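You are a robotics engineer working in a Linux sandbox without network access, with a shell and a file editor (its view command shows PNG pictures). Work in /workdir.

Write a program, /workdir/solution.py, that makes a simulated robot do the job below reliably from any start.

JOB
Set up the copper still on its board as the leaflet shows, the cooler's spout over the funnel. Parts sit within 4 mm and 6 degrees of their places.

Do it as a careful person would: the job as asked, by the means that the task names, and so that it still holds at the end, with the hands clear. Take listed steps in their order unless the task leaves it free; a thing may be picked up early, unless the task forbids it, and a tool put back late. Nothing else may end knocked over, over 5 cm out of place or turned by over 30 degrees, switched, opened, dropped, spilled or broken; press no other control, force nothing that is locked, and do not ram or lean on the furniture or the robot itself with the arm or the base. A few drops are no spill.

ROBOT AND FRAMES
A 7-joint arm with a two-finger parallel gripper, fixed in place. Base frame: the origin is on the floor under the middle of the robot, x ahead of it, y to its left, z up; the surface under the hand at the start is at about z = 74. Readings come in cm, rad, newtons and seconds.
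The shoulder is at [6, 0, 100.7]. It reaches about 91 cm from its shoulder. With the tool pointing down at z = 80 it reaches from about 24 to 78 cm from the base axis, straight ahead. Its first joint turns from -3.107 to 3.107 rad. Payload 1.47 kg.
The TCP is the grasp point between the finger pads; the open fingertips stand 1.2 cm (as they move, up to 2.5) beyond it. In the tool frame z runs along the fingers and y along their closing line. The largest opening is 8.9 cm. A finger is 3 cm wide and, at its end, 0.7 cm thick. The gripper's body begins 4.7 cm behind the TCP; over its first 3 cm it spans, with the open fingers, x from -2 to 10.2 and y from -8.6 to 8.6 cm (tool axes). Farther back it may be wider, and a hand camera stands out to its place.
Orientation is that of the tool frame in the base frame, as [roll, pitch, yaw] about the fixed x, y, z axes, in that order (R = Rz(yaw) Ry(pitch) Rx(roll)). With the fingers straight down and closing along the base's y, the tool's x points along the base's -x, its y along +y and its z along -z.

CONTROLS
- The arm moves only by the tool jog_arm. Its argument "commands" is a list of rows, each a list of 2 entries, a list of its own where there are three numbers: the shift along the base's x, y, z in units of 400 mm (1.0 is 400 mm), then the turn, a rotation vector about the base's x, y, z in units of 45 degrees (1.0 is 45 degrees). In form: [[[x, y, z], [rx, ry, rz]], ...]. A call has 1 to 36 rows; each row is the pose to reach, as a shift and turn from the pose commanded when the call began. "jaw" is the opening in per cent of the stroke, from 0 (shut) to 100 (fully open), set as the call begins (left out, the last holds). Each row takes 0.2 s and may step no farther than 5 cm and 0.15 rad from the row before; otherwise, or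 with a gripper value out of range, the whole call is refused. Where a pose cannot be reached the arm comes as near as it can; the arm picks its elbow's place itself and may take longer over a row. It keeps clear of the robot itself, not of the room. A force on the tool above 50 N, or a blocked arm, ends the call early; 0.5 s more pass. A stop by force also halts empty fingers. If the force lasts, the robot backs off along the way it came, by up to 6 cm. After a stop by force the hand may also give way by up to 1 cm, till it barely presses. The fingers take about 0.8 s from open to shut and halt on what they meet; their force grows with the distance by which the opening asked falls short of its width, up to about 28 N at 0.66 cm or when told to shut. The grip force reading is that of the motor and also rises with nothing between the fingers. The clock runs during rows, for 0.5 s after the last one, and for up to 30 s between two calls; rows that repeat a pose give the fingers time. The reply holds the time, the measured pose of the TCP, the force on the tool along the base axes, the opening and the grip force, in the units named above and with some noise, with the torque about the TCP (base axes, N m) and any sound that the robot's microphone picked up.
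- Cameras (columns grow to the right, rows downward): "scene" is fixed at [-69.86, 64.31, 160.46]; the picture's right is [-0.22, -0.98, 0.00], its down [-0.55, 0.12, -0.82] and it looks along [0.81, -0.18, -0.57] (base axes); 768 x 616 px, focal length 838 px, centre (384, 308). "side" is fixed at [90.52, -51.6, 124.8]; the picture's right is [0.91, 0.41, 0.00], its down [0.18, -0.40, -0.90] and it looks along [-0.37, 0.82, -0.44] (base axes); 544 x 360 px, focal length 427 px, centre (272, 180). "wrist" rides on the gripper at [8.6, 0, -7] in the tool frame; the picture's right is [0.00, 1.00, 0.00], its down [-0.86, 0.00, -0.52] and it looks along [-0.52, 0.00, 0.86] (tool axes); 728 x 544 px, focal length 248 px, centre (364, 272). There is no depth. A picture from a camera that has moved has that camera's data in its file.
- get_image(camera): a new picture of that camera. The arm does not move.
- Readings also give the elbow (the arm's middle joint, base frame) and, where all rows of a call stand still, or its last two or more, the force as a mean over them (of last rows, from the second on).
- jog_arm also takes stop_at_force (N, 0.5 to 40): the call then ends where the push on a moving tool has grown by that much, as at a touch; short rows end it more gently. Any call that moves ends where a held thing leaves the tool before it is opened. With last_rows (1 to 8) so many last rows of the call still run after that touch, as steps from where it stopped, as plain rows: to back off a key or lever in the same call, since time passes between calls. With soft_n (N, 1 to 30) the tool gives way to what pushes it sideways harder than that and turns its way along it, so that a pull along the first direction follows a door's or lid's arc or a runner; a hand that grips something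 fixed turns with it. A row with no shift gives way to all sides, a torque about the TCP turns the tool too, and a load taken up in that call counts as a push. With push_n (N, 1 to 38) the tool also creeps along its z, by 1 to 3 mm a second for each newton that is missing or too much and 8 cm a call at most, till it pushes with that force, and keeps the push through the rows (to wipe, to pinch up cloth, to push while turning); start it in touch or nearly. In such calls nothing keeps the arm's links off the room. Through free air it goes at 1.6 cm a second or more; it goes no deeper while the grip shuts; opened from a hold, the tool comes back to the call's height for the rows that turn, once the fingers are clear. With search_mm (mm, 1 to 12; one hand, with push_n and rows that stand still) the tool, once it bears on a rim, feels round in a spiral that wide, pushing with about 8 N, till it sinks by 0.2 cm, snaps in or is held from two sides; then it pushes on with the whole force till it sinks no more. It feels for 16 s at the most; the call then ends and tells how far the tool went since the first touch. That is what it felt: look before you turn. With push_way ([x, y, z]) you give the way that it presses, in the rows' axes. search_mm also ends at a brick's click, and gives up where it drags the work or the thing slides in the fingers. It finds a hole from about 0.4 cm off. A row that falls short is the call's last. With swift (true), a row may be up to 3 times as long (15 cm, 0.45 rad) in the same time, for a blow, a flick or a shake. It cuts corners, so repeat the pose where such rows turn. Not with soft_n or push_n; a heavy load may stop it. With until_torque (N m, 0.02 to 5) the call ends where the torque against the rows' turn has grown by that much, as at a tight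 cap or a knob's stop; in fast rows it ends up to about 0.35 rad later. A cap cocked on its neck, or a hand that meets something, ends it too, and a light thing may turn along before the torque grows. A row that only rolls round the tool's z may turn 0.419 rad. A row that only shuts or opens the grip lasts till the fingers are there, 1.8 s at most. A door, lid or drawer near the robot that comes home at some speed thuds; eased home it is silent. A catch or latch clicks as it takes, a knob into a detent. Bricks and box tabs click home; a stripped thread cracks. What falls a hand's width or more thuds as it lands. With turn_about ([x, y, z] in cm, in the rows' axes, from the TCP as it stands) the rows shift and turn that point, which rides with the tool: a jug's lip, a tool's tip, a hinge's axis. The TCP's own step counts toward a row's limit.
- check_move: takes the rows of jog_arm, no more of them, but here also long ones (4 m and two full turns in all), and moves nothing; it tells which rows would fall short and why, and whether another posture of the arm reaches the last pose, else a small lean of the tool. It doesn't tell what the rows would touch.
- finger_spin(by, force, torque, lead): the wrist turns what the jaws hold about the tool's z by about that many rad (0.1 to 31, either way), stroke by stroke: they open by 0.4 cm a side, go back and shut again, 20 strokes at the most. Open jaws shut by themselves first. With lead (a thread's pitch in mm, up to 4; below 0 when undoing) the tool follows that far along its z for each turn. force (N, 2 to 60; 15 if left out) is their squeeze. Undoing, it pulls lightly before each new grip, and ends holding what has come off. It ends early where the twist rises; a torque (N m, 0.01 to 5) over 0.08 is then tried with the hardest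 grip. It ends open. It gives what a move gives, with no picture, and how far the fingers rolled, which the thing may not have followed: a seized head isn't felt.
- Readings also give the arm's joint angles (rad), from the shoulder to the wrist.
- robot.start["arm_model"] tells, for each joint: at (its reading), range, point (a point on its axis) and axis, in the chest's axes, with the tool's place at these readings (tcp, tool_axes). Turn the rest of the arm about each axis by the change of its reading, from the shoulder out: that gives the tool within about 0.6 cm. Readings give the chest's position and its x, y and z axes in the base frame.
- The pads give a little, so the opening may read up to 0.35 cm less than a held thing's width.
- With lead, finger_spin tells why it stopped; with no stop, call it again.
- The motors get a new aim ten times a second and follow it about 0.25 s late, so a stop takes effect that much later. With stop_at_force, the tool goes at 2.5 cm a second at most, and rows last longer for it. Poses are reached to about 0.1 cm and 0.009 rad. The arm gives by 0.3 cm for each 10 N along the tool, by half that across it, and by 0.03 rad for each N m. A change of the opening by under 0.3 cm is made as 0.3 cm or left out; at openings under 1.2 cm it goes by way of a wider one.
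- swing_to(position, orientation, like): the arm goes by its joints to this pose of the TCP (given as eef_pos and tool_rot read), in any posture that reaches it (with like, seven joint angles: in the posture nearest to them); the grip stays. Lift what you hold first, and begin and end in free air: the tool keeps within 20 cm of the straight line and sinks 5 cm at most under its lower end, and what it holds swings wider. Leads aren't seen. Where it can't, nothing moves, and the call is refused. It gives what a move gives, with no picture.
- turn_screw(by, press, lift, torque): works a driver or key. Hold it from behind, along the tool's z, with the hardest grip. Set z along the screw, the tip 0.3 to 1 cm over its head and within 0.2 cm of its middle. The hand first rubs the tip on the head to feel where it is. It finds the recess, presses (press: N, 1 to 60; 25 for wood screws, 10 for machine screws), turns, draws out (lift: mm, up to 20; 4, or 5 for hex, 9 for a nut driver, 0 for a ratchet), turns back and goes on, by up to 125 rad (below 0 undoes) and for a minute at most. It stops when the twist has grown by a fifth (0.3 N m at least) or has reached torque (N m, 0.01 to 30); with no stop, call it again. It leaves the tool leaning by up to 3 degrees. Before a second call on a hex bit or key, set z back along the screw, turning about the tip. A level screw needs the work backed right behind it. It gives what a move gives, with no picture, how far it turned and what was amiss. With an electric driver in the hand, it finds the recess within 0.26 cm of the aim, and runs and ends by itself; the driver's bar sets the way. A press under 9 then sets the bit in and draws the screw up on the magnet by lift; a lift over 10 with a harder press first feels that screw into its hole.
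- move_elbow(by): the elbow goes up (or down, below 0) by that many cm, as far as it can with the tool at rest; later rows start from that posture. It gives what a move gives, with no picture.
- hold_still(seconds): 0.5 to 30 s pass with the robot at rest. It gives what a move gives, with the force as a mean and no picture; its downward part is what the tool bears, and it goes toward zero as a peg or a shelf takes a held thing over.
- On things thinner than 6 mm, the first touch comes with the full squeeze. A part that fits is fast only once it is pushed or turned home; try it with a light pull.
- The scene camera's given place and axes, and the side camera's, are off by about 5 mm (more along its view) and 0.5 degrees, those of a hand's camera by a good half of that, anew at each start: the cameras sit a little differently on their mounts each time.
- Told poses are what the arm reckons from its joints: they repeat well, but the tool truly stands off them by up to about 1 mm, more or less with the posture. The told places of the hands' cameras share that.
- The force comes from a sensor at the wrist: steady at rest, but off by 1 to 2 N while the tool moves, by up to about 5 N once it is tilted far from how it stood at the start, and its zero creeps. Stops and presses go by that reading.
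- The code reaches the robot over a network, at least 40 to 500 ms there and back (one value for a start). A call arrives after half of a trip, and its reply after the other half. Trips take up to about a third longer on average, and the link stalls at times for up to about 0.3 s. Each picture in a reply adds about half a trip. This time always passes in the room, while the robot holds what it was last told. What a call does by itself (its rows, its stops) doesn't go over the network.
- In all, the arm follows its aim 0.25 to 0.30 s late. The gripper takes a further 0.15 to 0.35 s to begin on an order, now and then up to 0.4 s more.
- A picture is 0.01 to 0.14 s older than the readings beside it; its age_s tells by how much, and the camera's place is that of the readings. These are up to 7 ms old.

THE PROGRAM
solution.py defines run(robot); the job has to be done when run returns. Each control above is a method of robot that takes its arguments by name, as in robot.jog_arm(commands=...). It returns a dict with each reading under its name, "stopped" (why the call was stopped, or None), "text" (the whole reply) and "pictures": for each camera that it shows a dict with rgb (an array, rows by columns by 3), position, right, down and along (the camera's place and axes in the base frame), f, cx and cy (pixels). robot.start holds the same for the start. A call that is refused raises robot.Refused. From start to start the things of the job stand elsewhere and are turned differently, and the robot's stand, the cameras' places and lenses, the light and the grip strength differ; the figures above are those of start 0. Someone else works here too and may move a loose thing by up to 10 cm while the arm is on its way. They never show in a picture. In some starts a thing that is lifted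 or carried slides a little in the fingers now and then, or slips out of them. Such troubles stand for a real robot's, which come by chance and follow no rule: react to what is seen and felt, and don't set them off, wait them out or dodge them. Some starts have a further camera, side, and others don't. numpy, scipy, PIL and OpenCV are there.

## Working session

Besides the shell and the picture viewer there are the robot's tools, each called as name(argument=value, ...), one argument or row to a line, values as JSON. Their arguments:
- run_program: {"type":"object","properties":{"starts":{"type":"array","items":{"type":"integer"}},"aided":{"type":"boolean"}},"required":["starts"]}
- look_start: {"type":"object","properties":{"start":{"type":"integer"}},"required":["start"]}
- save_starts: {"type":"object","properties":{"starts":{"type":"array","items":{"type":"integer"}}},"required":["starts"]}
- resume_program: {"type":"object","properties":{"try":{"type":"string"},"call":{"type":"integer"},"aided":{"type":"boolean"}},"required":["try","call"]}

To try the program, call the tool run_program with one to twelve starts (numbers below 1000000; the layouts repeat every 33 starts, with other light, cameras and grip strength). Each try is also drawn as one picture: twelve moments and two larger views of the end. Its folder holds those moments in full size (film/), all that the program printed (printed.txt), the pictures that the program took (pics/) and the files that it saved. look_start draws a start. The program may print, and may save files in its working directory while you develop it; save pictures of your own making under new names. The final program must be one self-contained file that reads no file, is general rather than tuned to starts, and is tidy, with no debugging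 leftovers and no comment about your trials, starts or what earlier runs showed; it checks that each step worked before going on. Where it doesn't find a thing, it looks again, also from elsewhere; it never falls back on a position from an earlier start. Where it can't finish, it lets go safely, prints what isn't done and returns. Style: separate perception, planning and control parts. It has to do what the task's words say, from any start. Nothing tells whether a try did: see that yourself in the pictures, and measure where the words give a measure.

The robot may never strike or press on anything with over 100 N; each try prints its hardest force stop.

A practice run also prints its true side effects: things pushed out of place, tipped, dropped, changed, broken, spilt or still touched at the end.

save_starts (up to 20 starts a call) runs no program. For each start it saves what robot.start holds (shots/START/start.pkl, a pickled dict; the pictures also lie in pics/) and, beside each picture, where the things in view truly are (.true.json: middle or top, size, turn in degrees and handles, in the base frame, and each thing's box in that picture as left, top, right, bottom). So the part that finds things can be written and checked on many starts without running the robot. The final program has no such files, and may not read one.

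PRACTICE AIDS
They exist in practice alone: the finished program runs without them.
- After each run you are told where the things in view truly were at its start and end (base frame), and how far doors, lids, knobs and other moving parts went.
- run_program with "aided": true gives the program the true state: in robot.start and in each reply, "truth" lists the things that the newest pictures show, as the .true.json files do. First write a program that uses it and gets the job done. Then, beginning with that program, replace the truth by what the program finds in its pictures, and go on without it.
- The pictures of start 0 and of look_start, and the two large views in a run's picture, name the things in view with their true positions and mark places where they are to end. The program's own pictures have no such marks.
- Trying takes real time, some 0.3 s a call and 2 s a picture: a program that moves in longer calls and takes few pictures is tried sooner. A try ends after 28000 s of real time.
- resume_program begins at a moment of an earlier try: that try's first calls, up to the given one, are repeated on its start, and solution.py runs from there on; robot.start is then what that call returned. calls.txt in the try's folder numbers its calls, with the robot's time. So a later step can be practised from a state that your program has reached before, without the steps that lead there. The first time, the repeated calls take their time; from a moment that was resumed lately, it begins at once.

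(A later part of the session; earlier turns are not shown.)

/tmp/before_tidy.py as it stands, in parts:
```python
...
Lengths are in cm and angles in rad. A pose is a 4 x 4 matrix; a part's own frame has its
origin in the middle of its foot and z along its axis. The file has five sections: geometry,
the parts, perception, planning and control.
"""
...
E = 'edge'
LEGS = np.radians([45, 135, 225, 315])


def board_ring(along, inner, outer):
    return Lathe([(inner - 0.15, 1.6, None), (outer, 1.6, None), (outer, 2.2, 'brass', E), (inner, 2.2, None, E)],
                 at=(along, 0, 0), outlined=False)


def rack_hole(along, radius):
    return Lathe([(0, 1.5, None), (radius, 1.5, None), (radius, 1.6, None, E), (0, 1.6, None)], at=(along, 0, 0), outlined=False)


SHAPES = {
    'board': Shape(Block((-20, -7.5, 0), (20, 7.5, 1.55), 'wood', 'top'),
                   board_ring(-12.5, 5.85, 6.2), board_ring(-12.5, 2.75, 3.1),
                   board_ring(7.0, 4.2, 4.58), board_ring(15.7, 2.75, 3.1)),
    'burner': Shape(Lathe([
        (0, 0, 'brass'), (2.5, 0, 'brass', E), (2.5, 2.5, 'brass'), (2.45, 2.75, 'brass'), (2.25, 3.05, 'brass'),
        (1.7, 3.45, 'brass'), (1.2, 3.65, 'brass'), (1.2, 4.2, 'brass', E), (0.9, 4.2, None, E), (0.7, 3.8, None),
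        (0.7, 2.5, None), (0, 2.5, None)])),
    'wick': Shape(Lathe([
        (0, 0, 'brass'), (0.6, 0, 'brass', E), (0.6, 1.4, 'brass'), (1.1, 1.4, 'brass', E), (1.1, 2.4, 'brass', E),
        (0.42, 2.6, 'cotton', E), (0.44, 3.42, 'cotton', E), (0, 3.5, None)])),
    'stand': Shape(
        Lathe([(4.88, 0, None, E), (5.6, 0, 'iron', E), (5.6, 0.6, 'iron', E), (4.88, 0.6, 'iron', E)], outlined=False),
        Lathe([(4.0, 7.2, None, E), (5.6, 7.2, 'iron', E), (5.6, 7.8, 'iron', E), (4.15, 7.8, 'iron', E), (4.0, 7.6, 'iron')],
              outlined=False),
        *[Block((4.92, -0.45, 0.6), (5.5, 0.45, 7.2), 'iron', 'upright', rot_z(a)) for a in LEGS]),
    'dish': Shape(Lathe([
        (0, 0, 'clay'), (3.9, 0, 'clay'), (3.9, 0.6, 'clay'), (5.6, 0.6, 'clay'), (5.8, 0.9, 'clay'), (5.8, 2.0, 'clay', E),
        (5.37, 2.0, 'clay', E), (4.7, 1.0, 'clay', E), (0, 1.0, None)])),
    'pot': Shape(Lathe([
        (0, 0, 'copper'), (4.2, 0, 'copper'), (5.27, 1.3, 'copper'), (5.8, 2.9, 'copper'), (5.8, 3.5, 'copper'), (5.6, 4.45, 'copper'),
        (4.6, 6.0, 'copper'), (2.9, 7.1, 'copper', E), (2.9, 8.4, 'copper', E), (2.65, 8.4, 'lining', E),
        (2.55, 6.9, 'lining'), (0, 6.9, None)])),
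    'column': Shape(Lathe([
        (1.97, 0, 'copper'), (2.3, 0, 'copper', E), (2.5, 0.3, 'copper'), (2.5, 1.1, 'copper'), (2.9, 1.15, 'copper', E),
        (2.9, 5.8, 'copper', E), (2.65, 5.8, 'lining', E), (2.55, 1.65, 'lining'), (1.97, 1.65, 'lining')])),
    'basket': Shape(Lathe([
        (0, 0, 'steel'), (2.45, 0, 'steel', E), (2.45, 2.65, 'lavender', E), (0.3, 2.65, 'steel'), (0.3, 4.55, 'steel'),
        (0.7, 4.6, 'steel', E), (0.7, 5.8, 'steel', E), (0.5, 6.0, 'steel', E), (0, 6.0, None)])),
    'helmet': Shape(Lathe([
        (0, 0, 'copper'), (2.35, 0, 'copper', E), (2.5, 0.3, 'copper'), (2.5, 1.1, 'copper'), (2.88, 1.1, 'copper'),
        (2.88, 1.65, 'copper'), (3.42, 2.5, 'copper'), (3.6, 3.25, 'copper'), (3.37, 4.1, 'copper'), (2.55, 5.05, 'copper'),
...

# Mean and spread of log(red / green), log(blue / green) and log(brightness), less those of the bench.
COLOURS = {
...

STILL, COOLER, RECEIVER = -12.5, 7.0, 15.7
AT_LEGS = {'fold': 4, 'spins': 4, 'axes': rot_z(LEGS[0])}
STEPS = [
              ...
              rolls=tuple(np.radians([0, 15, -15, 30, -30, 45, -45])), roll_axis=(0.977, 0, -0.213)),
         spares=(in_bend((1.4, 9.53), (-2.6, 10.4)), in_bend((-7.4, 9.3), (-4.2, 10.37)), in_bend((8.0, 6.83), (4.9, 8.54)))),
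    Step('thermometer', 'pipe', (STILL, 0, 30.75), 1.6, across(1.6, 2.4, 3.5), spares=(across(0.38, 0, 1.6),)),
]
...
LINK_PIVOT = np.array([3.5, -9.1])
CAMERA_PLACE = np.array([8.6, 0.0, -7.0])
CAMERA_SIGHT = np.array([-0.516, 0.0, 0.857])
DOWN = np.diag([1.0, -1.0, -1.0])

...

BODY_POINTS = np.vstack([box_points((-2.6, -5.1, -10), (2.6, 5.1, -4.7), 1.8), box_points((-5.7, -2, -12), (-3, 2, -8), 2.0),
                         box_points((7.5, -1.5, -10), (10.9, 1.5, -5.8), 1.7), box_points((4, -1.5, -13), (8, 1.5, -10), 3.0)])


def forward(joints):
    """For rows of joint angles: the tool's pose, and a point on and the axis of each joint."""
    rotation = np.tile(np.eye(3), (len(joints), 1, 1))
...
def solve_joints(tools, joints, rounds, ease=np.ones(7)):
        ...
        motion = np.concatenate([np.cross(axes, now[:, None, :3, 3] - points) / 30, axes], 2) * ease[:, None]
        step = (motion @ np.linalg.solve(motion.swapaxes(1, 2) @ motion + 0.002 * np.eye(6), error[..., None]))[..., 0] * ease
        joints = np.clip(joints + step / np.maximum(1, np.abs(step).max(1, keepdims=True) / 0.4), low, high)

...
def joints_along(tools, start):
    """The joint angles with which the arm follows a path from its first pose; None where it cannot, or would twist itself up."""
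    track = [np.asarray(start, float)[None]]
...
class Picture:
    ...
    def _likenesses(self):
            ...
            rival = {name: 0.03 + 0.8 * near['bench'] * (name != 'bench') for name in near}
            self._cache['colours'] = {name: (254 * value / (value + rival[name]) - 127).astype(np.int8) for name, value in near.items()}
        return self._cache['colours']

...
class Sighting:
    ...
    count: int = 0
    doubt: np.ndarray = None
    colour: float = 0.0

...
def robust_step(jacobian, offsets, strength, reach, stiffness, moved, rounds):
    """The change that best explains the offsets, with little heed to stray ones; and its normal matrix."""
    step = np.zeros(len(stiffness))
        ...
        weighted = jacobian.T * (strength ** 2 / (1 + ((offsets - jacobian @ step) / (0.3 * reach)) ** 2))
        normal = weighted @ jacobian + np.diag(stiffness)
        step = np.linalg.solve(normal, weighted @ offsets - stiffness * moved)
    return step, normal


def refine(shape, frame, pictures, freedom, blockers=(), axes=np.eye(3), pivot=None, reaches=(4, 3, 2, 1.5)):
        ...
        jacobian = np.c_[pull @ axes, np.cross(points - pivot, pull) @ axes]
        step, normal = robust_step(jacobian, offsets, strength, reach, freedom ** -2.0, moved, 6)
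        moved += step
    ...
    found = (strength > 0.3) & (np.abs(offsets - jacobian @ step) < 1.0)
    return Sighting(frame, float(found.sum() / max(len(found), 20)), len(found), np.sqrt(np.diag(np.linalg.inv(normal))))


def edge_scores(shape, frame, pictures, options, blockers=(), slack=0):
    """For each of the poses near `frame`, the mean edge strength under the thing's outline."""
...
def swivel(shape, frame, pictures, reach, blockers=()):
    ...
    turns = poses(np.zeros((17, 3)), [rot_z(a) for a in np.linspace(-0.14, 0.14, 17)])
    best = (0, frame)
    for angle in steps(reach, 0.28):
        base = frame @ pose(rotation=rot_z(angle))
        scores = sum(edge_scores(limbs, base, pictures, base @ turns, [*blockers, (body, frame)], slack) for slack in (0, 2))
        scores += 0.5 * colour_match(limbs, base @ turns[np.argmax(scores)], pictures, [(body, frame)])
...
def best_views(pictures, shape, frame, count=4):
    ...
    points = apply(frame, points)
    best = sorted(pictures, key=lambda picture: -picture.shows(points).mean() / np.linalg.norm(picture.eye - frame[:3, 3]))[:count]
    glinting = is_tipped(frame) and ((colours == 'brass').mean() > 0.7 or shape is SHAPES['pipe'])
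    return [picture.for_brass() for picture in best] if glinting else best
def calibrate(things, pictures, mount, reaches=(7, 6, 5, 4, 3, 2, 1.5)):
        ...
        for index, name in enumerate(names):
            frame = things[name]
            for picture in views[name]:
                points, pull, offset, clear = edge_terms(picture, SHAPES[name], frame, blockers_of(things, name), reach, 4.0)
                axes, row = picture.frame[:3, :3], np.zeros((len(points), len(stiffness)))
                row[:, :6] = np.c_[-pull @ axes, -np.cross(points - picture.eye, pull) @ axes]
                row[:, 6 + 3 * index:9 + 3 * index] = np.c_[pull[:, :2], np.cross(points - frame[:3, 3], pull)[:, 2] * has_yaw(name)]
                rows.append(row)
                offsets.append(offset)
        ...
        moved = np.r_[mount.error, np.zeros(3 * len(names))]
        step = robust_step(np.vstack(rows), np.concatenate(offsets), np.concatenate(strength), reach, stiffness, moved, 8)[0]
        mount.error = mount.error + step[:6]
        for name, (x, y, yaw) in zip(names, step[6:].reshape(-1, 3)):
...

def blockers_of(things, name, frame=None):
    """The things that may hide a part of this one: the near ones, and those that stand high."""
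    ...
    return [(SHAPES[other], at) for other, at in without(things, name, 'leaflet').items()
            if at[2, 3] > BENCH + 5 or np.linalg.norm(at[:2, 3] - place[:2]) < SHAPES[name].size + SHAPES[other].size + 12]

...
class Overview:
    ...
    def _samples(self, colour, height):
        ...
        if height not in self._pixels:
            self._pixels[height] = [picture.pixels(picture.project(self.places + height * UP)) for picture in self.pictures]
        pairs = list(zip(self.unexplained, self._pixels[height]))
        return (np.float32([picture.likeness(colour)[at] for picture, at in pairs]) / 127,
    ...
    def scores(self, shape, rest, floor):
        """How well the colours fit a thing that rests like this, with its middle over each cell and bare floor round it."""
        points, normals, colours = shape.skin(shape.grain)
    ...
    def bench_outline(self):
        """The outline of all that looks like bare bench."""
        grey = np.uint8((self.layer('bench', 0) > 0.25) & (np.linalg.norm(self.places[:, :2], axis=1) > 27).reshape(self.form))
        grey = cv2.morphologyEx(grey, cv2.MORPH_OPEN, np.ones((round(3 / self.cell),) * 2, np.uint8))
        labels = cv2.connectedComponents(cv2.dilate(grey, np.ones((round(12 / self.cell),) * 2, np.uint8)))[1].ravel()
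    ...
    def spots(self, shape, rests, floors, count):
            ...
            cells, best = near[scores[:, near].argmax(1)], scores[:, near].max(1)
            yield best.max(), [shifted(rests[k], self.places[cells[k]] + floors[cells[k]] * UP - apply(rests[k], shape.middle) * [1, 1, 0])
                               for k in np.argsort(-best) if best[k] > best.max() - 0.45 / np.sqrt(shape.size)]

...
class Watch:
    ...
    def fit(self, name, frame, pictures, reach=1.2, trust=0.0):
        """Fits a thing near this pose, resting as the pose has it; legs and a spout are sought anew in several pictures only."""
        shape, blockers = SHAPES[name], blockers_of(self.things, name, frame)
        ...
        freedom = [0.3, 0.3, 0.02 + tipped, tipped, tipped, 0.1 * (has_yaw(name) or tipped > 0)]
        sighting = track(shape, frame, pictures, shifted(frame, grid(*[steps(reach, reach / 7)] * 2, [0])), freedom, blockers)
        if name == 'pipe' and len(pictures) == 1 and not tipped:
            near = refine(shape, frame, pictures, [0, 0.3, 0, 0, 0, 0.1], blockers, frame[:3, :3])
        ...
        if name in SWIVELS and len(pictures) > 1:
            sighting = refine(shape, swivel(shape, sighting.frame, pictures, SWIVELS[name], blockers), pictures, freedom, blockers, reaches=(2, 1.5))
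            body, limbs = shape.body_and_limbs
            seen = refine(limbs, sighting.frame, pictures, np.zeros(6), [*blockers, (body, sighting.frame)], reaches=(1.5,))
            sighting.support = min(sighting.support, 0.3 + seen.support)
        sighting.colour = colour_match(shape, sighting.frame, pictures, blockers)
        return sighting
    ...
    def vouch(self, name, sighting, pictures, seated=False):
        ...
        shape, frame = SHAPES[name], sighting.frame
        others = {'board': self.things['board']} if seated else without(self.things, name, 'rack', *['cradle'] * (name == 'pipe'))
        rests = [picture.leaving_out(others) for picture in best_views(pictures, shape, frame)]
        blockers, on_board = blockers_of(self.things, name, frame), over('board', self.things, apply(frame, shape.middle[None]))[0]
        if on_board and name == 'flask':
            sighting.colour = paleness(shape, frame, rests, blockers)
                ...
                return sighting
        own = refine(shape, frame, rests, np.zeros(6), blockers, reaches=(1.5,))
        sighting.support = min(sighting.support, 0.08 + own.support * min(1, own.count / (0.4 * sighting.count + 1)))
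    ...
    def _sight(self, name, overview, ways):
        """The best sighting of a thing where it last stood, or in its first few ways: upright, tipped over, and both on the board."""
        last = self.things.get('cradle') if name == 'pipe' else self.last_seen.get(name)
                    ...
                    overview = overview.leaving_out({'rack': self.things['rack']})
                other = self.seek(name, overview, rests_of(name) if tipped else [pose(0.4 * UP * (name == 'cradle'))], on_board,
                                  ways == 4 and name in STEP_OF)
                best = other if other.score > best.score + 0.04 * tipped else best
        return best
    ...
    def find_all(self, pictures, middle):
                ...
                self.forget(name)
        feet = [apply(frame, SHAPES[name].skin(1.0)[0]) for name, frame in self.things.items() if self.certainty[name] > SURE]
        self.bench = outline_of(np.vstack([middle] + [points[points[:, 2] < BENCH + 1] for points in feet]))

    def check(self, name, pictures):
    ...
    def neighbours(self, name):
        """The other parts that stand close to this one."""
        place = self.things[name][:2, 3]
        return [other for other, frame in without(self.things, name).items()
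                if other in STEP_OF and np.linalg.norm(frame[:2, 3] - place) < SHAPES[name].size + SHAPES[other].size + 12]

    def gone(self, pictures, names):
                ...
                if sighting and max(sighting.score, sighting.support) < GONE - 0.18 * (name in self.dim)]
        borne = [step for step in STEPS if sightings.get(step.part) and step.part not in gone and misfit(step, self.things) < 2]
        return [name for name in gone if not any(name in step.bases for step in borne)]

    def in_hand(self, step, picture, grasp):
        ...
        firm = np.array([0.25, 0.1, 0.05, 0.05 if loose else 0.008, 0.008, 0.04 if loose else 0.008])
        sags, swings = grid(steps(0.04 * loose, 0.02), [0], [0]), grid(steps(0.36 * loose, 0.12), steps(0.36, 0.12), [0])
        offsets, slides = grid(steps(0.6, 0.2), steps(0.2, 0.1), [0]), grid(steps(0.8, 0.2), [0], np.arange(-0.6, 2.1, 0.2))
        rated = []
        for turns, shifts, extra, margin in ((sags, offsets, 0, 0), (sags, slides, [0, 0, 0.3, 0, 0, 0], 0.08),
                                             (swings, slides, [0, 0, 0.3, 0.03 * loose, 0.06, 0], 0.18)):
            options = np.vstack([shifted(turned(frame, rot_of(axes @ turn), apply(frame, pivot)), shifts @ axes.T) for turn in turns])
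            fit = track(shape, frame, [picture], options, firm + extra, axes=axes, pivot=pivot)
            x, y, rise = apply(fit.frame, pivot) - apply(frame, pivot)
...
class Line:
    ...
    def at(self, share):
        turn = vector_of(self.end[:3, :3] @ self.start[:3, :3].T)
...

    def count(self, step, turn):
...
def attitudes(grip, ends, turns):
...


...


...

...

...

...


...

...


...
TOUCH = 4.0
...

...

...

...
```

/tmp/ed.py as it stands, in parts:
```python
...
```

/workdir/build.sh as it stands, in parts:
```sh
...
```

```bash
cd /workdir; grep -n "doubt\|ROUTE_BANDS\|\.play\b" src/*.py | cut -c1-140; cat > /tmp/e3.py <<'E'
import sys,re,textwrap;sys.path.insert(0,'/workdir/dev')
from ed import sub,cut
B,C,D,F,P,G='b_shapes','c_hand','d_see','e_find','f_plan','g_control'
sub(C,'''CAMERA_PLACE = np.array([8.6, 0.0, -7.0])
CAMERA_SIGHT = np.array([-0.516, 0.0, 0.857])
''','')
cut(B,'def board_ring','# Mean and spread','''def board_ring(along, inner, outer):
    profile = [(inner - 0.15, 1.6, None), (outer, 1.6, None), (outer, 2.2, 'brass', E), (inner, 2.2, None, E)]
    return Lathe(profile, at=(along, 0, 0), outlined=False)


def rack_hole(along, radius):
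    profile = [(0, 1.5, None), (radius, 1.5, None), (radius, 1.6, None, E), (0, 1.6, None)]
    return Lathe(profile, at=(along, 0, 0), outlined=False)


SHAPES = {
    'board': Shape(
        Block((-20, -7.5, 0), (20, 7.5, 1.55), 'wood', 'top'),
        board_ring(STILL, 5.85, 6.2), board_ring(STILL, 2.75, 3.1),
        board_ring(COOLER, 4.2, 4.58), board_ring(RECEIVER, 2.75, 3.1)),
    'burner': Shape(Lathe([
        (0, 0, 'brass'), (2.5, 0, 'brass', E), (2.5, 2.5, 'brass'), (2.45, 2.75, 'brass'), (2.25, 3.05, 'brass'),
        (1.7, 3.45, 'brass'), (1.2, 3.65, 'brass'), (1.2, 4.2, 'brass', E), (0.9, 4.2, None, E), (0.7, 3.8, None),
        (0.7, 2.5, None), (0, 2.5, None)])),
    'wick': Shape(Lathe([
        (0, 0, 'brass'), (0.6, 0, 'brass', E), (0.6, 1.4, 'brass'), (1.1, 1.4, 'brass', E), (1.1, 2.4, 'brass', E),
        (0.42, 2.6, 'cotton', E), (0.44, 3.42, 'cotton', E), (0, 3.5, None)])),
    'stand': Shape(
        Lathe([(4.88, 0, None, E), (5.6, 0, 'iron', E), (5.6, 0.6, 'iron', E), (4.88, 0.6, 'iron', E)], outlined=False),
        Lathe([(4.0, 7.2, None, E), (5.6, 7.2, 'iron', E), (5.6, 7.8, 'iron', E), (4.15, 7.8, 'iron', E),
               (4.0, 7.6, 'iron')], outlined=False),
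        *[Block((4.92, -0.45, 0.6), (5.5, 0.45, 7.2), 'iron', 'upright', rot_z(a)) for a in LEGS]),
    'dish': Shape(Lathe([
        (0, 0, 'clay'), (3.9, 0, 'clay'), (3.9, 0.6, 'clay'), (5.6, 0.6, 'clay'), (5.8, 0.9, 'clay'),
        (5.8, 2.0, 'clay', E), (5.37, 2.0, 'clay', E), (4.7, 1.0, 'clay', E), (0, 1.0, None)])),
    'pot': Shape(Lathe([
        (0, 0, 'copper'), (4.2, 0, 'copper'), (5.27, 1.3, 'copper'), (5.8, 2.9, 'copper'), (5.8, 3.5, 'copper'),
        (5.6, 4.45, 'copper'), (4.6, 6.0, 'copper'), (2.9, 7.1, 'copper', E), (2.9, 8.4, 'copper', E),
        (2.65, 8.4, 'lining', E), (2.55, 6.9, 'lining'), (0, 6.9, None)])),
    'column': Shape(Lathe([
        (1.97, 0, 'copper'), (2.3, 0, 'copper', E), (2.5, 0.3, 'copper'), (2.5, 1.1, 'copper'),
        (2.9, 1.15, 'copper', E), (2.9, 5.8, 'copper', E), (2.65, 5.8, 'lining', E), (2.55, 1.65, 'lining'),
        (1.97, 1.65, 'lining')])),
    'basket': Shape(Lathe([
        (0, 0, 'steel'), (2.45, 0, 'steel', E), (2.45, 2.65, 'lavender', E), (0.3, 2.65, 'steel'), (0.3, 4.55, 'steel'),
        (0.7, 4.6, 'steel', E), (0.7, 5.8, 'steel', E), (0.5, 6.0, 'steel', E), (0, 6.0, None)])),
    'helmet': Shape(Lathe([
        (0, 0, 'copper'), (2.35, 0, 'copper', E), (2.5, 0.3, 'copper'), (2.5, 1.1, 'copper'), (2.88, 1.1, 'copper'),
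        (2.88, 1.65, 'copper'), (3.42, 2.5, 'copper'), (3.6, 3.25, 'copper'), (3.37, 4.1, 'copper'),
        (2.55, 5.05, 'copper'), (1.15, 5.9, 'copper', E), (1.15, 7.4, 'copper', E), (0.9, 7.4, 'lining', E),
        (0.72, 7.0, 'lining'), (0.72, 5.45, 'lining'), (0, 5.45, None)])),
    'flask': Shape(Lathe([
        (0, 0, 'glass'), (2.3, 0, 'glass'), (2.5, 0.3, 'glass'), (2.52, 0.8, 'lavender', E), (2.52, 2.2, 'glass', E),
        (2.5, 2.4, 'glass'), (2.4, 2.8, 'glass'), (2.1, 3.3, 'glass'), (1.6, 3.85, 'glass'), (1.2, 4.3, 'glass'),
        (1.2, 5.6, 'glass', E), (0.9, 5.6, 'glass', E), (0.9, 4.3, 'glass'), (0, 4.3, None)])),
    'funnel': Shape(Lathe([
        (0.4, 0, 'white'), (0.82, 0, 'white', E), (0.82, 1.5, None), (1.2, 1.5, 'white'), (2.2, 3.0, 'white', E),
        (2.2, 3.8, 'white', E), (1.88, 3.8, 'white', E), (1.88, 3.2, 'white'), (0.45, 1.55, None)])),
    'pedestal': Shape(Lathe([
        (0, 0, 'beech'), (4.0, 0, 'beech', E), (4.0, 1.0, 'beech', E), (2.4, 1.8, 'beech'), (2.1, 2.2, 'beech'),
        (2.1, 7.0, 'beech'), (2.5, 7.4, 'beech'), (4.0, 8.1, 'beech', E), (4.0, 9.2, 'beech', E),
        (3.22, 9.2, 'beech', E), (2.92, 8.5, 'beech'), (0, 8.5, None)])),
    'bucket': Shape(
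        Lathe([(0, 0, 'copper'), (2.8, 0, 'copper'), (2.8, 0.6, 'copper'), (3.96, 0.68, 'copper', E),
               (4.6, 8.6, 'copper', E), (4.28, 8.6, 'lining', E), (3.65, 1.0, 'lining'), (0, 1.0, None)]),
        Tube([(4.1, 0, 2.2), (8.2, 0, 2.15), (8.8, 0, 1.5), (8.75, 0, 0.5)], 0.35, 'brass')),
    'coil': Shape(
        Lathe([(0, 0, 'copper'), (3.55, 0, 'copper', E), (3.55, 0.4, 'copper', E), (0, 0.4, None)], outlined=False),
        Lathe([(2.25, 0.5, None), (3.0, 0.5, 'copper'), (3.0, 6.3, 'copper'), (2.25, 6.3, 'copper')], outlined=False),
        Lathe([(0, 6.3, None), (0.5, 6.3, 'copper'), (0.5, 9.2, None), (1.15, 9.7, 'brass', E),
               (1.15, 11.6, 'brass', E), (0.9, 11.6, 'brass', E), (0.72, 11.2, None), (0.72, 9.8, None),
               (0, 9.8, None)])),
    'pipe': Shape(
        Tube([(-8.7, 0, 8.87), (-3.5, 0, 10.6), (4.2, 0, 8.92), (8.7, 0, 6.45), (9.73, 0, 4.5), (9.75, 0, 1.7)],
             0.6, 'copper'),
        Lathe([(0, 5.8, None), (0.6, 5.8, None), (0.6, 7.0, None), (1.15, 7.0, 'brass'), (1.15, 7.3, 'brass', E),
               (1.0, 7.3, 'brass'), (1.0, 10.6, 'brass', E), (0.55, 10.6, None, E), (0.5, 9.0, None), (0, 9.0, None)],
              at=(-9.75, 0, 0)),
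        Lathe([(0, 0, None), (0.6, 0, None), (0.6, 1.2, None), (1.15, 1.2, 'brass', E), (1.15, 1.65, 'brass', E),
               (0, 1.65, None)], at=(9.75, 0, 0), outlined=False)),
    'thermometer': Shape(Lathe([
        (0, 0, 'steel'), (0.38, 0, 'steel'), (0.38, 1.6, 'steel'), (0.75, 1.6, 'steel'), (0.75, 2.4, 'steel'),
        (1.6, 2.4, 'steel', E), (1.6, 3.5, 'steel', E), (1.42, 3.53, 'white', E), (0, 3.53, None)])),
    'cradle': Shape(
        Block((-8.1, -1.6, -0.4), (8.3, 1.6, 0.4), 'oak', 'top'), Block((-11.4, -1.6, -0.4), (-8.1, 1.6, 7.0), 'oak'),
        Block((8.3, -1.6, -0.4), (11.5, 1.6, 1.2), 'oak', 'top')),
    'rack': Shape(
        Block((-7.5, -2, 0), (7.5, 2, 1.6), 'oak', 'top'), rack_hole(-5, 0.7), rack_hole(0, 0.42), rack_hole(5, 0.9)),
    'leaflet': Shape(Block((-21.1, 0, -0.2), (21.1, 30.0, 0.1), 'paper', 'top', rot_x(np.radians(60.5)))),
}

''')
sub(B,"STILL, COOLER, RECEIVER = -12.5, 7.0, 15.7\nAT_LEGS","AT_LEGS")
sub(B,"LEGS = np.radians([45, 135, 225, 315])\n","LEGS = np.radians([45, 135, 225, 315])\nSTILL, COOLER, RECEIVER = -12.5, 7.0, 15.7  # where the three stacks stand along the board\n")
sub(B,"in_bend((-7.4, 9.3), (-4.2, 10.37)), in_bend((8.0","in_bend((-7.4, 9.3), (-4.2, 10.37)),\n                 in_bend((8.0")
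cut(C,'BODY_POINTS = ','def forward','''BODY_POINTS = np.vstack([
    box_points((-2.6, -5.1, -10), (2.6, 5.1, -4.7), 1.8), box_points((-5.7, -2, -12), (-3, 2, -8), 2.0),
    box_points((7.5, -1.5, -10), (10.9, 1.5, -5.8), 1.7), box_points((4, -1.5, -13), (8, 1.5, -10), 3.0)])


''')
sub(C,'''        step = (motion @ np.linalg.solve(motion.swapaxes(1, 2) @ motion + 0.002 * np.eye(6), error[..., None]))[..., 0] * ease
''','''        damped = motion.swapaxes(1, 2) @ motion + 0.002 * np.eye(6)
        step = (motion @ np.linalg.solve(damped, error[..., None]))[..., 0] * ease
''')
sub(C,'"""The joint angles with which the arm follows a path from its first pose; None where it cannot, or would twist itself up."""','"""The joint angles with which the arm follows a path; None where it cannot, or would twist itself up."""')
sub(D,'''(value + rival[name]) - 127).astype(np.int8) for name, value in near.items()}''','''(value + rival[name]) - 127).astype(np.int8)
                                      for name, value in near.items()}''')
sub(D,'''len(found), np.sqrt(np.diag(np.linalg.inv(normal))))''','len(found))')
sub(D,'    doubt: np.ndarray = None\n','')
sub(D,'step, normal = robust_step(','step = robust_step(')
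sub(D,'with little heed to stray ones; and its normal matrix."""','with little heed to stray ones."""')
sub(D,'''        normal = weighted @ jacobian + np.diag(stiffness)
        step = np.linalg.solve(normal, weighted @ offsets - stiffness * moved)
    return step, normal
''','''        step = np.linalg.solve(weighted @ jacobian + np.diag(stiffness), weighted @ offsets - stiffness * moved)
    return step
''')
sub(D,'''    best = (0, frame)
''','''    best, blockers = (0, frame), [*blockers, (body, frame)]
''')
sub(D,'base @ turns, [*blockers, (body, frame)], slack)','base @ turns, blockers, slack)')
sub(D,'''    best = sorted(pictures, key=lambda picture: -picture.shows(points).mean() / np.linalg.norm(picture.eye - frame[:3, 3]))[:count]
''','''
    def merit(picture):
        return picture.shows(points).mean() / np.linalg.norm(picture.eye - frame[:3, 3])

    best = sorted(pictures, key=merit, reverse=True)[:count]
''')
sub(D,'''            frame = things[name]
            for picture in views[name]:
                points, pull, offset, clear = edge_terms(picture, SHAPES[name], frame, blockers_of(things, name), reach, 4.0)
''','''            frame, blockers = things[name], blockers_of(things, name)
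            for picture in views[name]:
                points, pull, offset, clear = edge_terms(picture, SHAPES[name], frame, blockers, reach, 4.0)
''')
sub(D,'''                row[:, 6 + 3 * index:9 + 3 * index] = np.c_[pull[:, :2], np.cross(points - frame[:3, 3], pull)[:, 2] * has_yaw(name)]
''','''                twist = np.cross(points - frame[:3, 3], pull)[:, 2] * has_yaw(name)
                row[:, 6 + 3 * index:9 + 3 * index] = np.c_[pull[:, :2], twist]
''')
sub(D,'''        step = robust_step(np.vstack(rows), np.concatenate(offsets), np.concatenate(strength), reach, stiffness, moved, 8)[0]
''','''        step = robust_step(np.vstack(rows), np.hstack(offsets), np.hstack(strength), reach, stiffness, moved, 8)
''')
sub(D,'''            if at[2, 3] > BENCH + 5 or np.linalg.norm(at[:2, 3] - place[:2]) < SHAPES[name].size + SHAPES[other].size + 12]''',
'''            if at[2, 3] > BENCH + 5 or are_near(name, place, other, at[:3, 3])]''')
sub(D,'''def blockers_of(''','''def are_near(name, place, other, other_place):
    return np.linalg.norm((place - other_place)[:2]) < SHAPES[name].size + SHAPES[other].size + 12


def blockers_of(''')
sub(F,'''            self._pixels[height] = [picture.pixels(picture.project(self.places + height * UP)) for picture in self.pictures]
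''','''            places = self.places + height * UP
            self._pixels[height] = [picture.pixels(picture.project(places)) for picture in self.pictures]
''')
sub(F,'"""How well the colours fit a thing that rests like this, with its middle over each cell and bare floor round it."""','"""For each cell, how well the colours fit a thing that rests like this over it, with bare floor round it."""')
sub(F,'''        grey = np.uint8((self.layer('bench', 0) > 0.25) & (np.linalg.norm(self.places[:, :2], axis=1) > 27).reshape(self.form))
''','''        beyond_robot = (np.linalg.norm(self.places[:, :2], axis=1) > 27).reshape(self.form)
        grey = np.uint8((self.layer('bench', 0) > 0.25) & beyond_robot)
''')
sub(F,'''            yield best.max(), [shifted(rests[k], self.places[cells[k]] + floors[cells[k]] * UP - apply(rests[k], shape.middle) * [1, 1, 0])
''','''            feet = self.places[cells] + floors[cells, None] * UP
            yield best.max(), [shifted(rests[k], feet[k] - apply(rests[k], shape.middle) * [1, 1, 0])
''')
sub(F,'"""Fits a thing near this pose, resting as the pose has it; legs and a spout are sought anew in several pictures only."""','''"""Fits a thing near this pose, resting as the pose has it.

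        A fit right at the pose is preferred by `trust`. Legs and a spout are sought anew if there are several pictures.
        """''')
sub(F,'''        sighting = track(shape, frame, pictures, shifted(frame, grid(*[steps(reach, reach / 7)] * 2, [0])), freedom, blockers)
''','''        options = shifted(frame, grid(*[steps(reach, reach / 7)] * 2, [0]))
        sighting = track(shape, frame, pictures, options, freedom, blockers)
''')
sub(F,'''            sighting = refine(shape, swivel(shape, sighting.frame, pictures, SWIVELS[name], blockers), pictures, freedom, blockers, reaches=(2, 1.5))
            body, limbs = shape.body_and_limbs
            seen = refine(limbs, sighting.frame, pictures, np.zeros(6), [*blockers, (body, sighting.frame)], reaches=(1.5,))
            sighting.support = min(sighting.support, 0.3 + seen.support)
''','''            swivelled = swivel(shape, sighting.frame, pictures, SWIVELS[name], blockers)
            sighting = refine(shape, swivelled, pictures, freedom, blockers, reaches=(2, 1.5))
            body, limbs = shape.body_and_limbs
            seen = verify(limbs, sighting.frame, pictures, [*blockers, (body, sighting.frame)])
            sighting.support = min(sighting.support, 0.3 + seen.support)
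''')
sub(F,"own = refine(shape, frame, rests, np.zeros(6), blockers, reaches=(1.5,))","own = verify(shape, frame, rests, blockers)")
sub(D,'''def edge_scores(''','''def verify(shape, frame, pictures, blockers):
    """The sighting of a thing at exactly this pose."""
    return refine(shape, frame, pictures, np.zeros(6), blockers, reaches=(1.5,))


def edge_scores(''')
sub(F,'''        others = {'board': self.things['board']} if seated else without(self.things, name, 'rack', *['cradle'] * (name == 'pipe'))
''','''        holders = ('rack', 'cradle') if name == 'pipe' else ('rack',)
        others = {'board': self.things['board']} if seated else without(self.things, name, *holders)
''')
sub(F,'''        blockers, on_board = blockers_of(self.things, name, frame), over('board', self.things, apply(frame, shape.middle[None]))[0]
''','''        blockers = blockers_of(self.things, name, frame)
        on_board = over('board', self.things, apply(frame, shape.middle[None]))[0]
''')
sub(F,'"""The best sighting of a thing where it last stood, or in its first few ways: upright, tipped over, and both on the board."""','''"""The best sighting of a thing where it last stood, or in the first few of four ways.

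        The ways are: upright beside the board, tipped over beside it, upright on it, tipped over on it.
        """''')
sub(F,'''                other = self.seek(name, overview, rests_of(name) if tipped else [pose(0.4 * UP * (name == 'cradle'))], on_board,
                                  ways == 4 and name in STEP_OF)
''','''                rests = rests_of(name) if tipped else [pose(0.4 * UP * (name == 'cradle'))]
                other = self.seek(name, overview, rests, on_board, ways == 4 and name in STEP_OF)
''')
sub(F,'''        feet = [apply(frame, SHAPES[name].skin(1.0)[0]) for name, frame in self.things.items() if self.certainty[name] > SURE]
''','''        feet = [apply(frame, SHAPES[name].skin(1.0)[0]) for name, frame in self.things.items()
                if self.certainty[name] > SURE]
''')
sub(F,'''        place = self.things[name][:2, 3]
        return [other for other, frame in without(self.things, name).items()
                if other in STEP_OF and np.linalg.norm(frame[:2, 3] - place) < SHAPES[name].size + SHAPES[other].size + 12]
''','''        return [other for other, frame in without(self.things, name).items()
                if other in STEP_OF and are_near(name, self.things[name][:3, 3], other, frame[:3, 3])]
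''')
sub(F,'''        borne = [step for step in STEPS if sightings.get(step.part) and step.part not in gone and misfit(step, self.things) < 2]
''','''        borne = [step for step in STEPS
                 if sightings.get(step.part) and step.part not in gone and misfit(step, self.things) < 2]
''')
sub(F,'''        sags, swings = grid(steps(0.04 * loose, 0.02), [0], [0]), grid(steps(0.36 * loose, 0.12), steps(0.36, 0.12), [0])
        offsets, slides = grid(steps(0.6, 0.2), steps(0.2, 0.1), [0]), grid(steps(0.8, 0.2), [0], np.arange(-0.6, 2.1, 0.2))
''','''        sags = grid(steps(0.04 * loose, 0.02), [0], [0])
        swings = grid(steps(0.36 * loose, 0.12), steps(0.36, 0.12), [0])
        offsets = grid(steps(0.6, 0.2), steps(0.2, 0.1), [0])
        slides = grid(steps(0.8, 0.2), [0], np.arange(-0.6, 2.1, 0.2))
''')
sub(F,'''            options = np.vstack([shifted(turned(frame, rot_of(axes @ turn), apply(frame, pivot)), shifts @ axes.T) for turn in turns])
''','''            swung = [turned(frame, rot_of(axes @ turn), apply(frame, pivot)) for turn in turns]
            options = np.vstack([shifted(each, shifts @ axes.T) for each in swung])
''')
sub(P,'''        return pose(self.start[:3, 3] * (1 - share) + self.end[:3, 3] * share, rot_of(turn * share) @ self.start[:3, :3])
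''','''        place = self.start[:3, 3] * (1 - share) + self.end[:3, 3] * share
        return pose(place, rot_of(turn * share) @ self.start[:3, :3])
''')
sub(P,'''                cost = abs(tilt) * (2.2 if grip.pinch else 1.2) + max(0.0, -rotation[2, 0]) + 1.5 * abs(roll - grip.rolls[0])
''','''                cost = (abs(tilt) * (2.2 if grip.pinch else 1.2) + max(0.0, -rotation[2, 0])
                        + 1.5 * abs(roll - grip.rolls[0]))
''')
sub(P,'''    return {**things, **{earlier.part: things['board'] @ pose(earlier.place) for earlier in STEPS[:STEPS.index(STEP_OF[step.part])]}}
''','''    earlier = STEPS[:STEPS.index(STEP_OF[step.part])]
    return {**things, **{other.part: things['board'] @ pose(other.place) for other in earlier}}
''')
sub(P,'''    return first_of(transfer for transfer in islice(filter(None, transfers), 4) if helps({**things, part: transfer.goal}))
''','''    return first_of(transfer for transfer in islice(filter(None, transfers), 4)
                    if helps({**things, part: transfer.goal}))
''')
sub(P,'''    rests = [rest for rest in ways_to_rest(step.part, things[step.part]) if lean - 2.2 < lean_of(rest) < min(lean + leeway, 2.6)]
    return (first_of(plan_transfer(holder, things, tool, joints) for holder in holders if holder.grip.band is not step.grip.band)
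''','''    spares = [holder for holder in holders if holder.grip.band is not step.grip.band]
    rests = [rest for rest in ways_to_rest(step.part, things[step.part])
             if lean - 2.2 < lean_of(rest) < min(lean + leeway, 2.6)]
    return (first_of(plan_transfer(spare, things, tool, joints) for spare in spares)
''')
sub(P,'''    return [np.array([bearing + side * offset, distance, height, side * twist, 0, lean]) for offset, distance, height, twist, lean in rows]
''','''    return [view_at(bearing + side * offset, distance, height, side * twist, lean)
            for offset, distance, height, twist, lean in rows]
''')
cut(P,'    rows = [(offset, 34, 95','def views_of','''    inner = ((-1.1, 0), (-0.65, 1.2), (-0.2, -1.2), (0.2, 1.2), (0.65, -1.2), (1.1, 0))
    return ([view_at(bearing + offset, 34, 95, twist, -0.3) for offset, twist in inner]
            + [view_at(bearing + offset, 62, 102, 0, -0.5) for offset in (1.0, 0.3, -0.3, -1.0)])


''')
sub(P,'def survey_views(','''def view_at(bearing, distance, height, twist, lean):
    """A polar pose in which the hand leans only about its closing line."""
    return np.array([bearing, distance, height, twist, 0, lean])


def survey_views(''')
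sub(P,'''        return [np.array([bearing + side * 0.16, 65 + 8 * far, top + 1, -side * 0.6, 0, -0.38 - 0.22 * far]) for side in (0, 1, -1)]
    return [np.array([bearing, max(distance + 2, 31), top, twist, 0, -0.35]) for twist in (0, 1.5, -1.5)]
''','''        return [view_at(bearing + side * 0.16, 65 + 8 * far, top + 1, -side * 0.6, -0.38 - 0.22 * far)
                for side in (0, 1, -1)]
    return [view_at(bearing, max(distance + 2, 31), top, twist, -0.35) for twist in (0, 1.5, -1.5)]
''')
sub(P,'''    for rise, out in sorted(grid(np.arange(0, 25, 3.0), np.arange(0, 13, 3.0)).tolist(), key=lambda shift: shift[0] + 1.4 * shift[1]):
''','''    shifts = grid(np.arange(0, 25, 3.0), np.arange(0, 13, 3.0)).tolist()
    for rise, out in sorted(shifts, key=lambda shift: shift[0] + 1.4 * shift[1]):
''')
sub(G,'''            rows = [[((mark[:3, 3] - now[:3, 3]) / 40).tolist(), (vector_of(mark[:3, :3] @ now[:3, :3].T) / (np.pi / 4)).tolist()]
                    for mark in marks]
            self._call(self.robot.jog_arm, commands=rows, **options)
''','''            self._call(self.robot.jog_arm, commands=[row_to(mark, now) for mark in marks], **options)
''')
sub(G,'''class Arm:''','''def row_to(goal, now):
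    """The row of jog_arm that takes the tool from one pose to another."""
    shift, turn = goal[:3, 3] - now[:3, 3], vector_of(goal[:3, :3] @ now[:3, :3].T)
    return [(shift / SHIFT_UNIT).tolist(), (turn / TURN_UNIT).tolist()]


class Arm:''')
sub(G,'ROWS_PER_CALL = 36\n','ROWS_PER_CALL = 36\nSHIFT_UNIT = 40\nTURN_UNIT = np.pi / 4\n')
sub(G,'''position=tool[:3, 3].tolist(), orientation=angles.tolist(), like''','''position=tool[:3, 3].tolist(), orientation=angles.tolist(),
                   like''')
sub(G,'''            arm.feel_along([(from_polar([now[0], min(now[1], 58), max(now[2] + 1, high[2]), *now[3:]]), 0.5)], 2 * TOUCH)
''','''            above = from_polar([now[0], min(now[1], 58), max(now[2] + 1, high[2]), *now[3:]])
            arm.feel_along([(above, 0.5)], 2 * TOUCH)
''')
sub(G,'''(survey_views(self.bearing, 1), self.middle, 66), (other_views''','''(survey_views(self.bearing, 1), self.middle, 66),
                                     (other_views''')
sub(G,'''        arm.feel_along([(backed_off(pick, 4.5), 0.5), (backed_off(pick, 0.6), 0.5), (backed_off(pick, -grip.deeper), 0.2)])
''','''        arm.feel_along([(backed_off(pick, by), pace) for by, pace in ((4.5, 0.5), (0.6, 0.5), (-grip.deeper, 0.2))])
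''')
sub(G,'''(step.entry + 0.3, 0.4), (0.4, 0.15''','''(step.entry + 0.3, 0.4),
                     (0.4, 0.15''')
sub(G,'self.go_to(np.array([to_polar(self.arm.tool)[0], 36, BENCH + 44, 0, 0, -0.3]))','self.go_to(view_at(to_polar(self.arm.tool)[0], 36, BENCH + 44, 0, -0.3))')
sub(G,'high = np.array([to_polar(arm.tool)[0], 42, BENCH + 46 + 8 * (load is not None), 0, 0, -0.3 * (load is None)])','high = view_at(to_polar(arm.tool)[0], 42, BENCH + 46 + 8 * (load is not None), 0, -0.3 * (load is None))')
sub('a_head','The file has five sections: geometry,\nthe parts, perception, planning and control.','The file has six sections: geometry,\nthe parts, the robot, perception, planning and control.')
E
python3 /tmp/e3.py; ./build.sh; awk 'length>120{print NR": "$0}' solution.py; grep -n "doubt" dev/*.py | cut -c1-100 | head -3
python3 - <<'E'
import numpy as np,types
def L(p):
    m=types.ModuleType('m');import sys;sys.modules['m']=m;exec(open(p).read(),m.__dict__);return m
a,b=L('/tmp/before_tidy.py'),L('/workdir/solution.py')
for k in a.SHAPES:
    assert np.array_equal(a.SHAPES[k].skin(.4)[0],b.SHAPES[k].skin(.4)[0]) and (a.SHAPES[k].skin(.4)[2]==b.SHAPES[k].skin(.4)[2]).all(),k
    e=np.array([20,9,30.]);assert np.array_equal(a.SHAPES[k].outline(e,.3)[0],b.SHAPES[k].outline(e,.3)[0])
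assert np.array_equal(a.BODY_POINTS,b.BODY_POINTS)
for f,x in(('survey_views',(.3,-1)),('other_views',(.2,)),('views_of',(np.array([40,3,74.]),)),('views_of',(np.array([80,3,74.]),))): assert np.allclose(getattr(a,f)(*x),getattr(b,f)(*x))
print('same')
E
```

```text
src/b_shapes.py:258:        seat[:2, 3] += unit(off) * max(0.0, np.linalg.norm(off) - step.play)
src/d_see.py:245:    doubt: np.ndarray = None
src/f_plan.py:11:ROUTE_BANDS = ((0, 95), (30, 76), (30, 66), (30, 56), (30, 46), (42, 95), (42, 66), (52, 95), (52, 66))
src/f_plan.py:108:        for near, far in ROUTE_BANDS:
src/g_control.py:241:        """Sees how a part sits that has just been let go, from other sides too if there is doubt."""
dev/solution_safe1.py:1020:    doubt: np.ndarray = None
dev/solution_safe1.py:2254:        """Sees how a part sits that has just been let go, from other sid
same
```

```bash
cd /workdir; ./build.sh; cp solution.py dev/solution_cand2.py; tail -5 solution.py
```

```text
        print(f'Not done: {", ".join(left)}.' if left else 'The still is set up.')


def run(robot):
    Job(robot).run()
```

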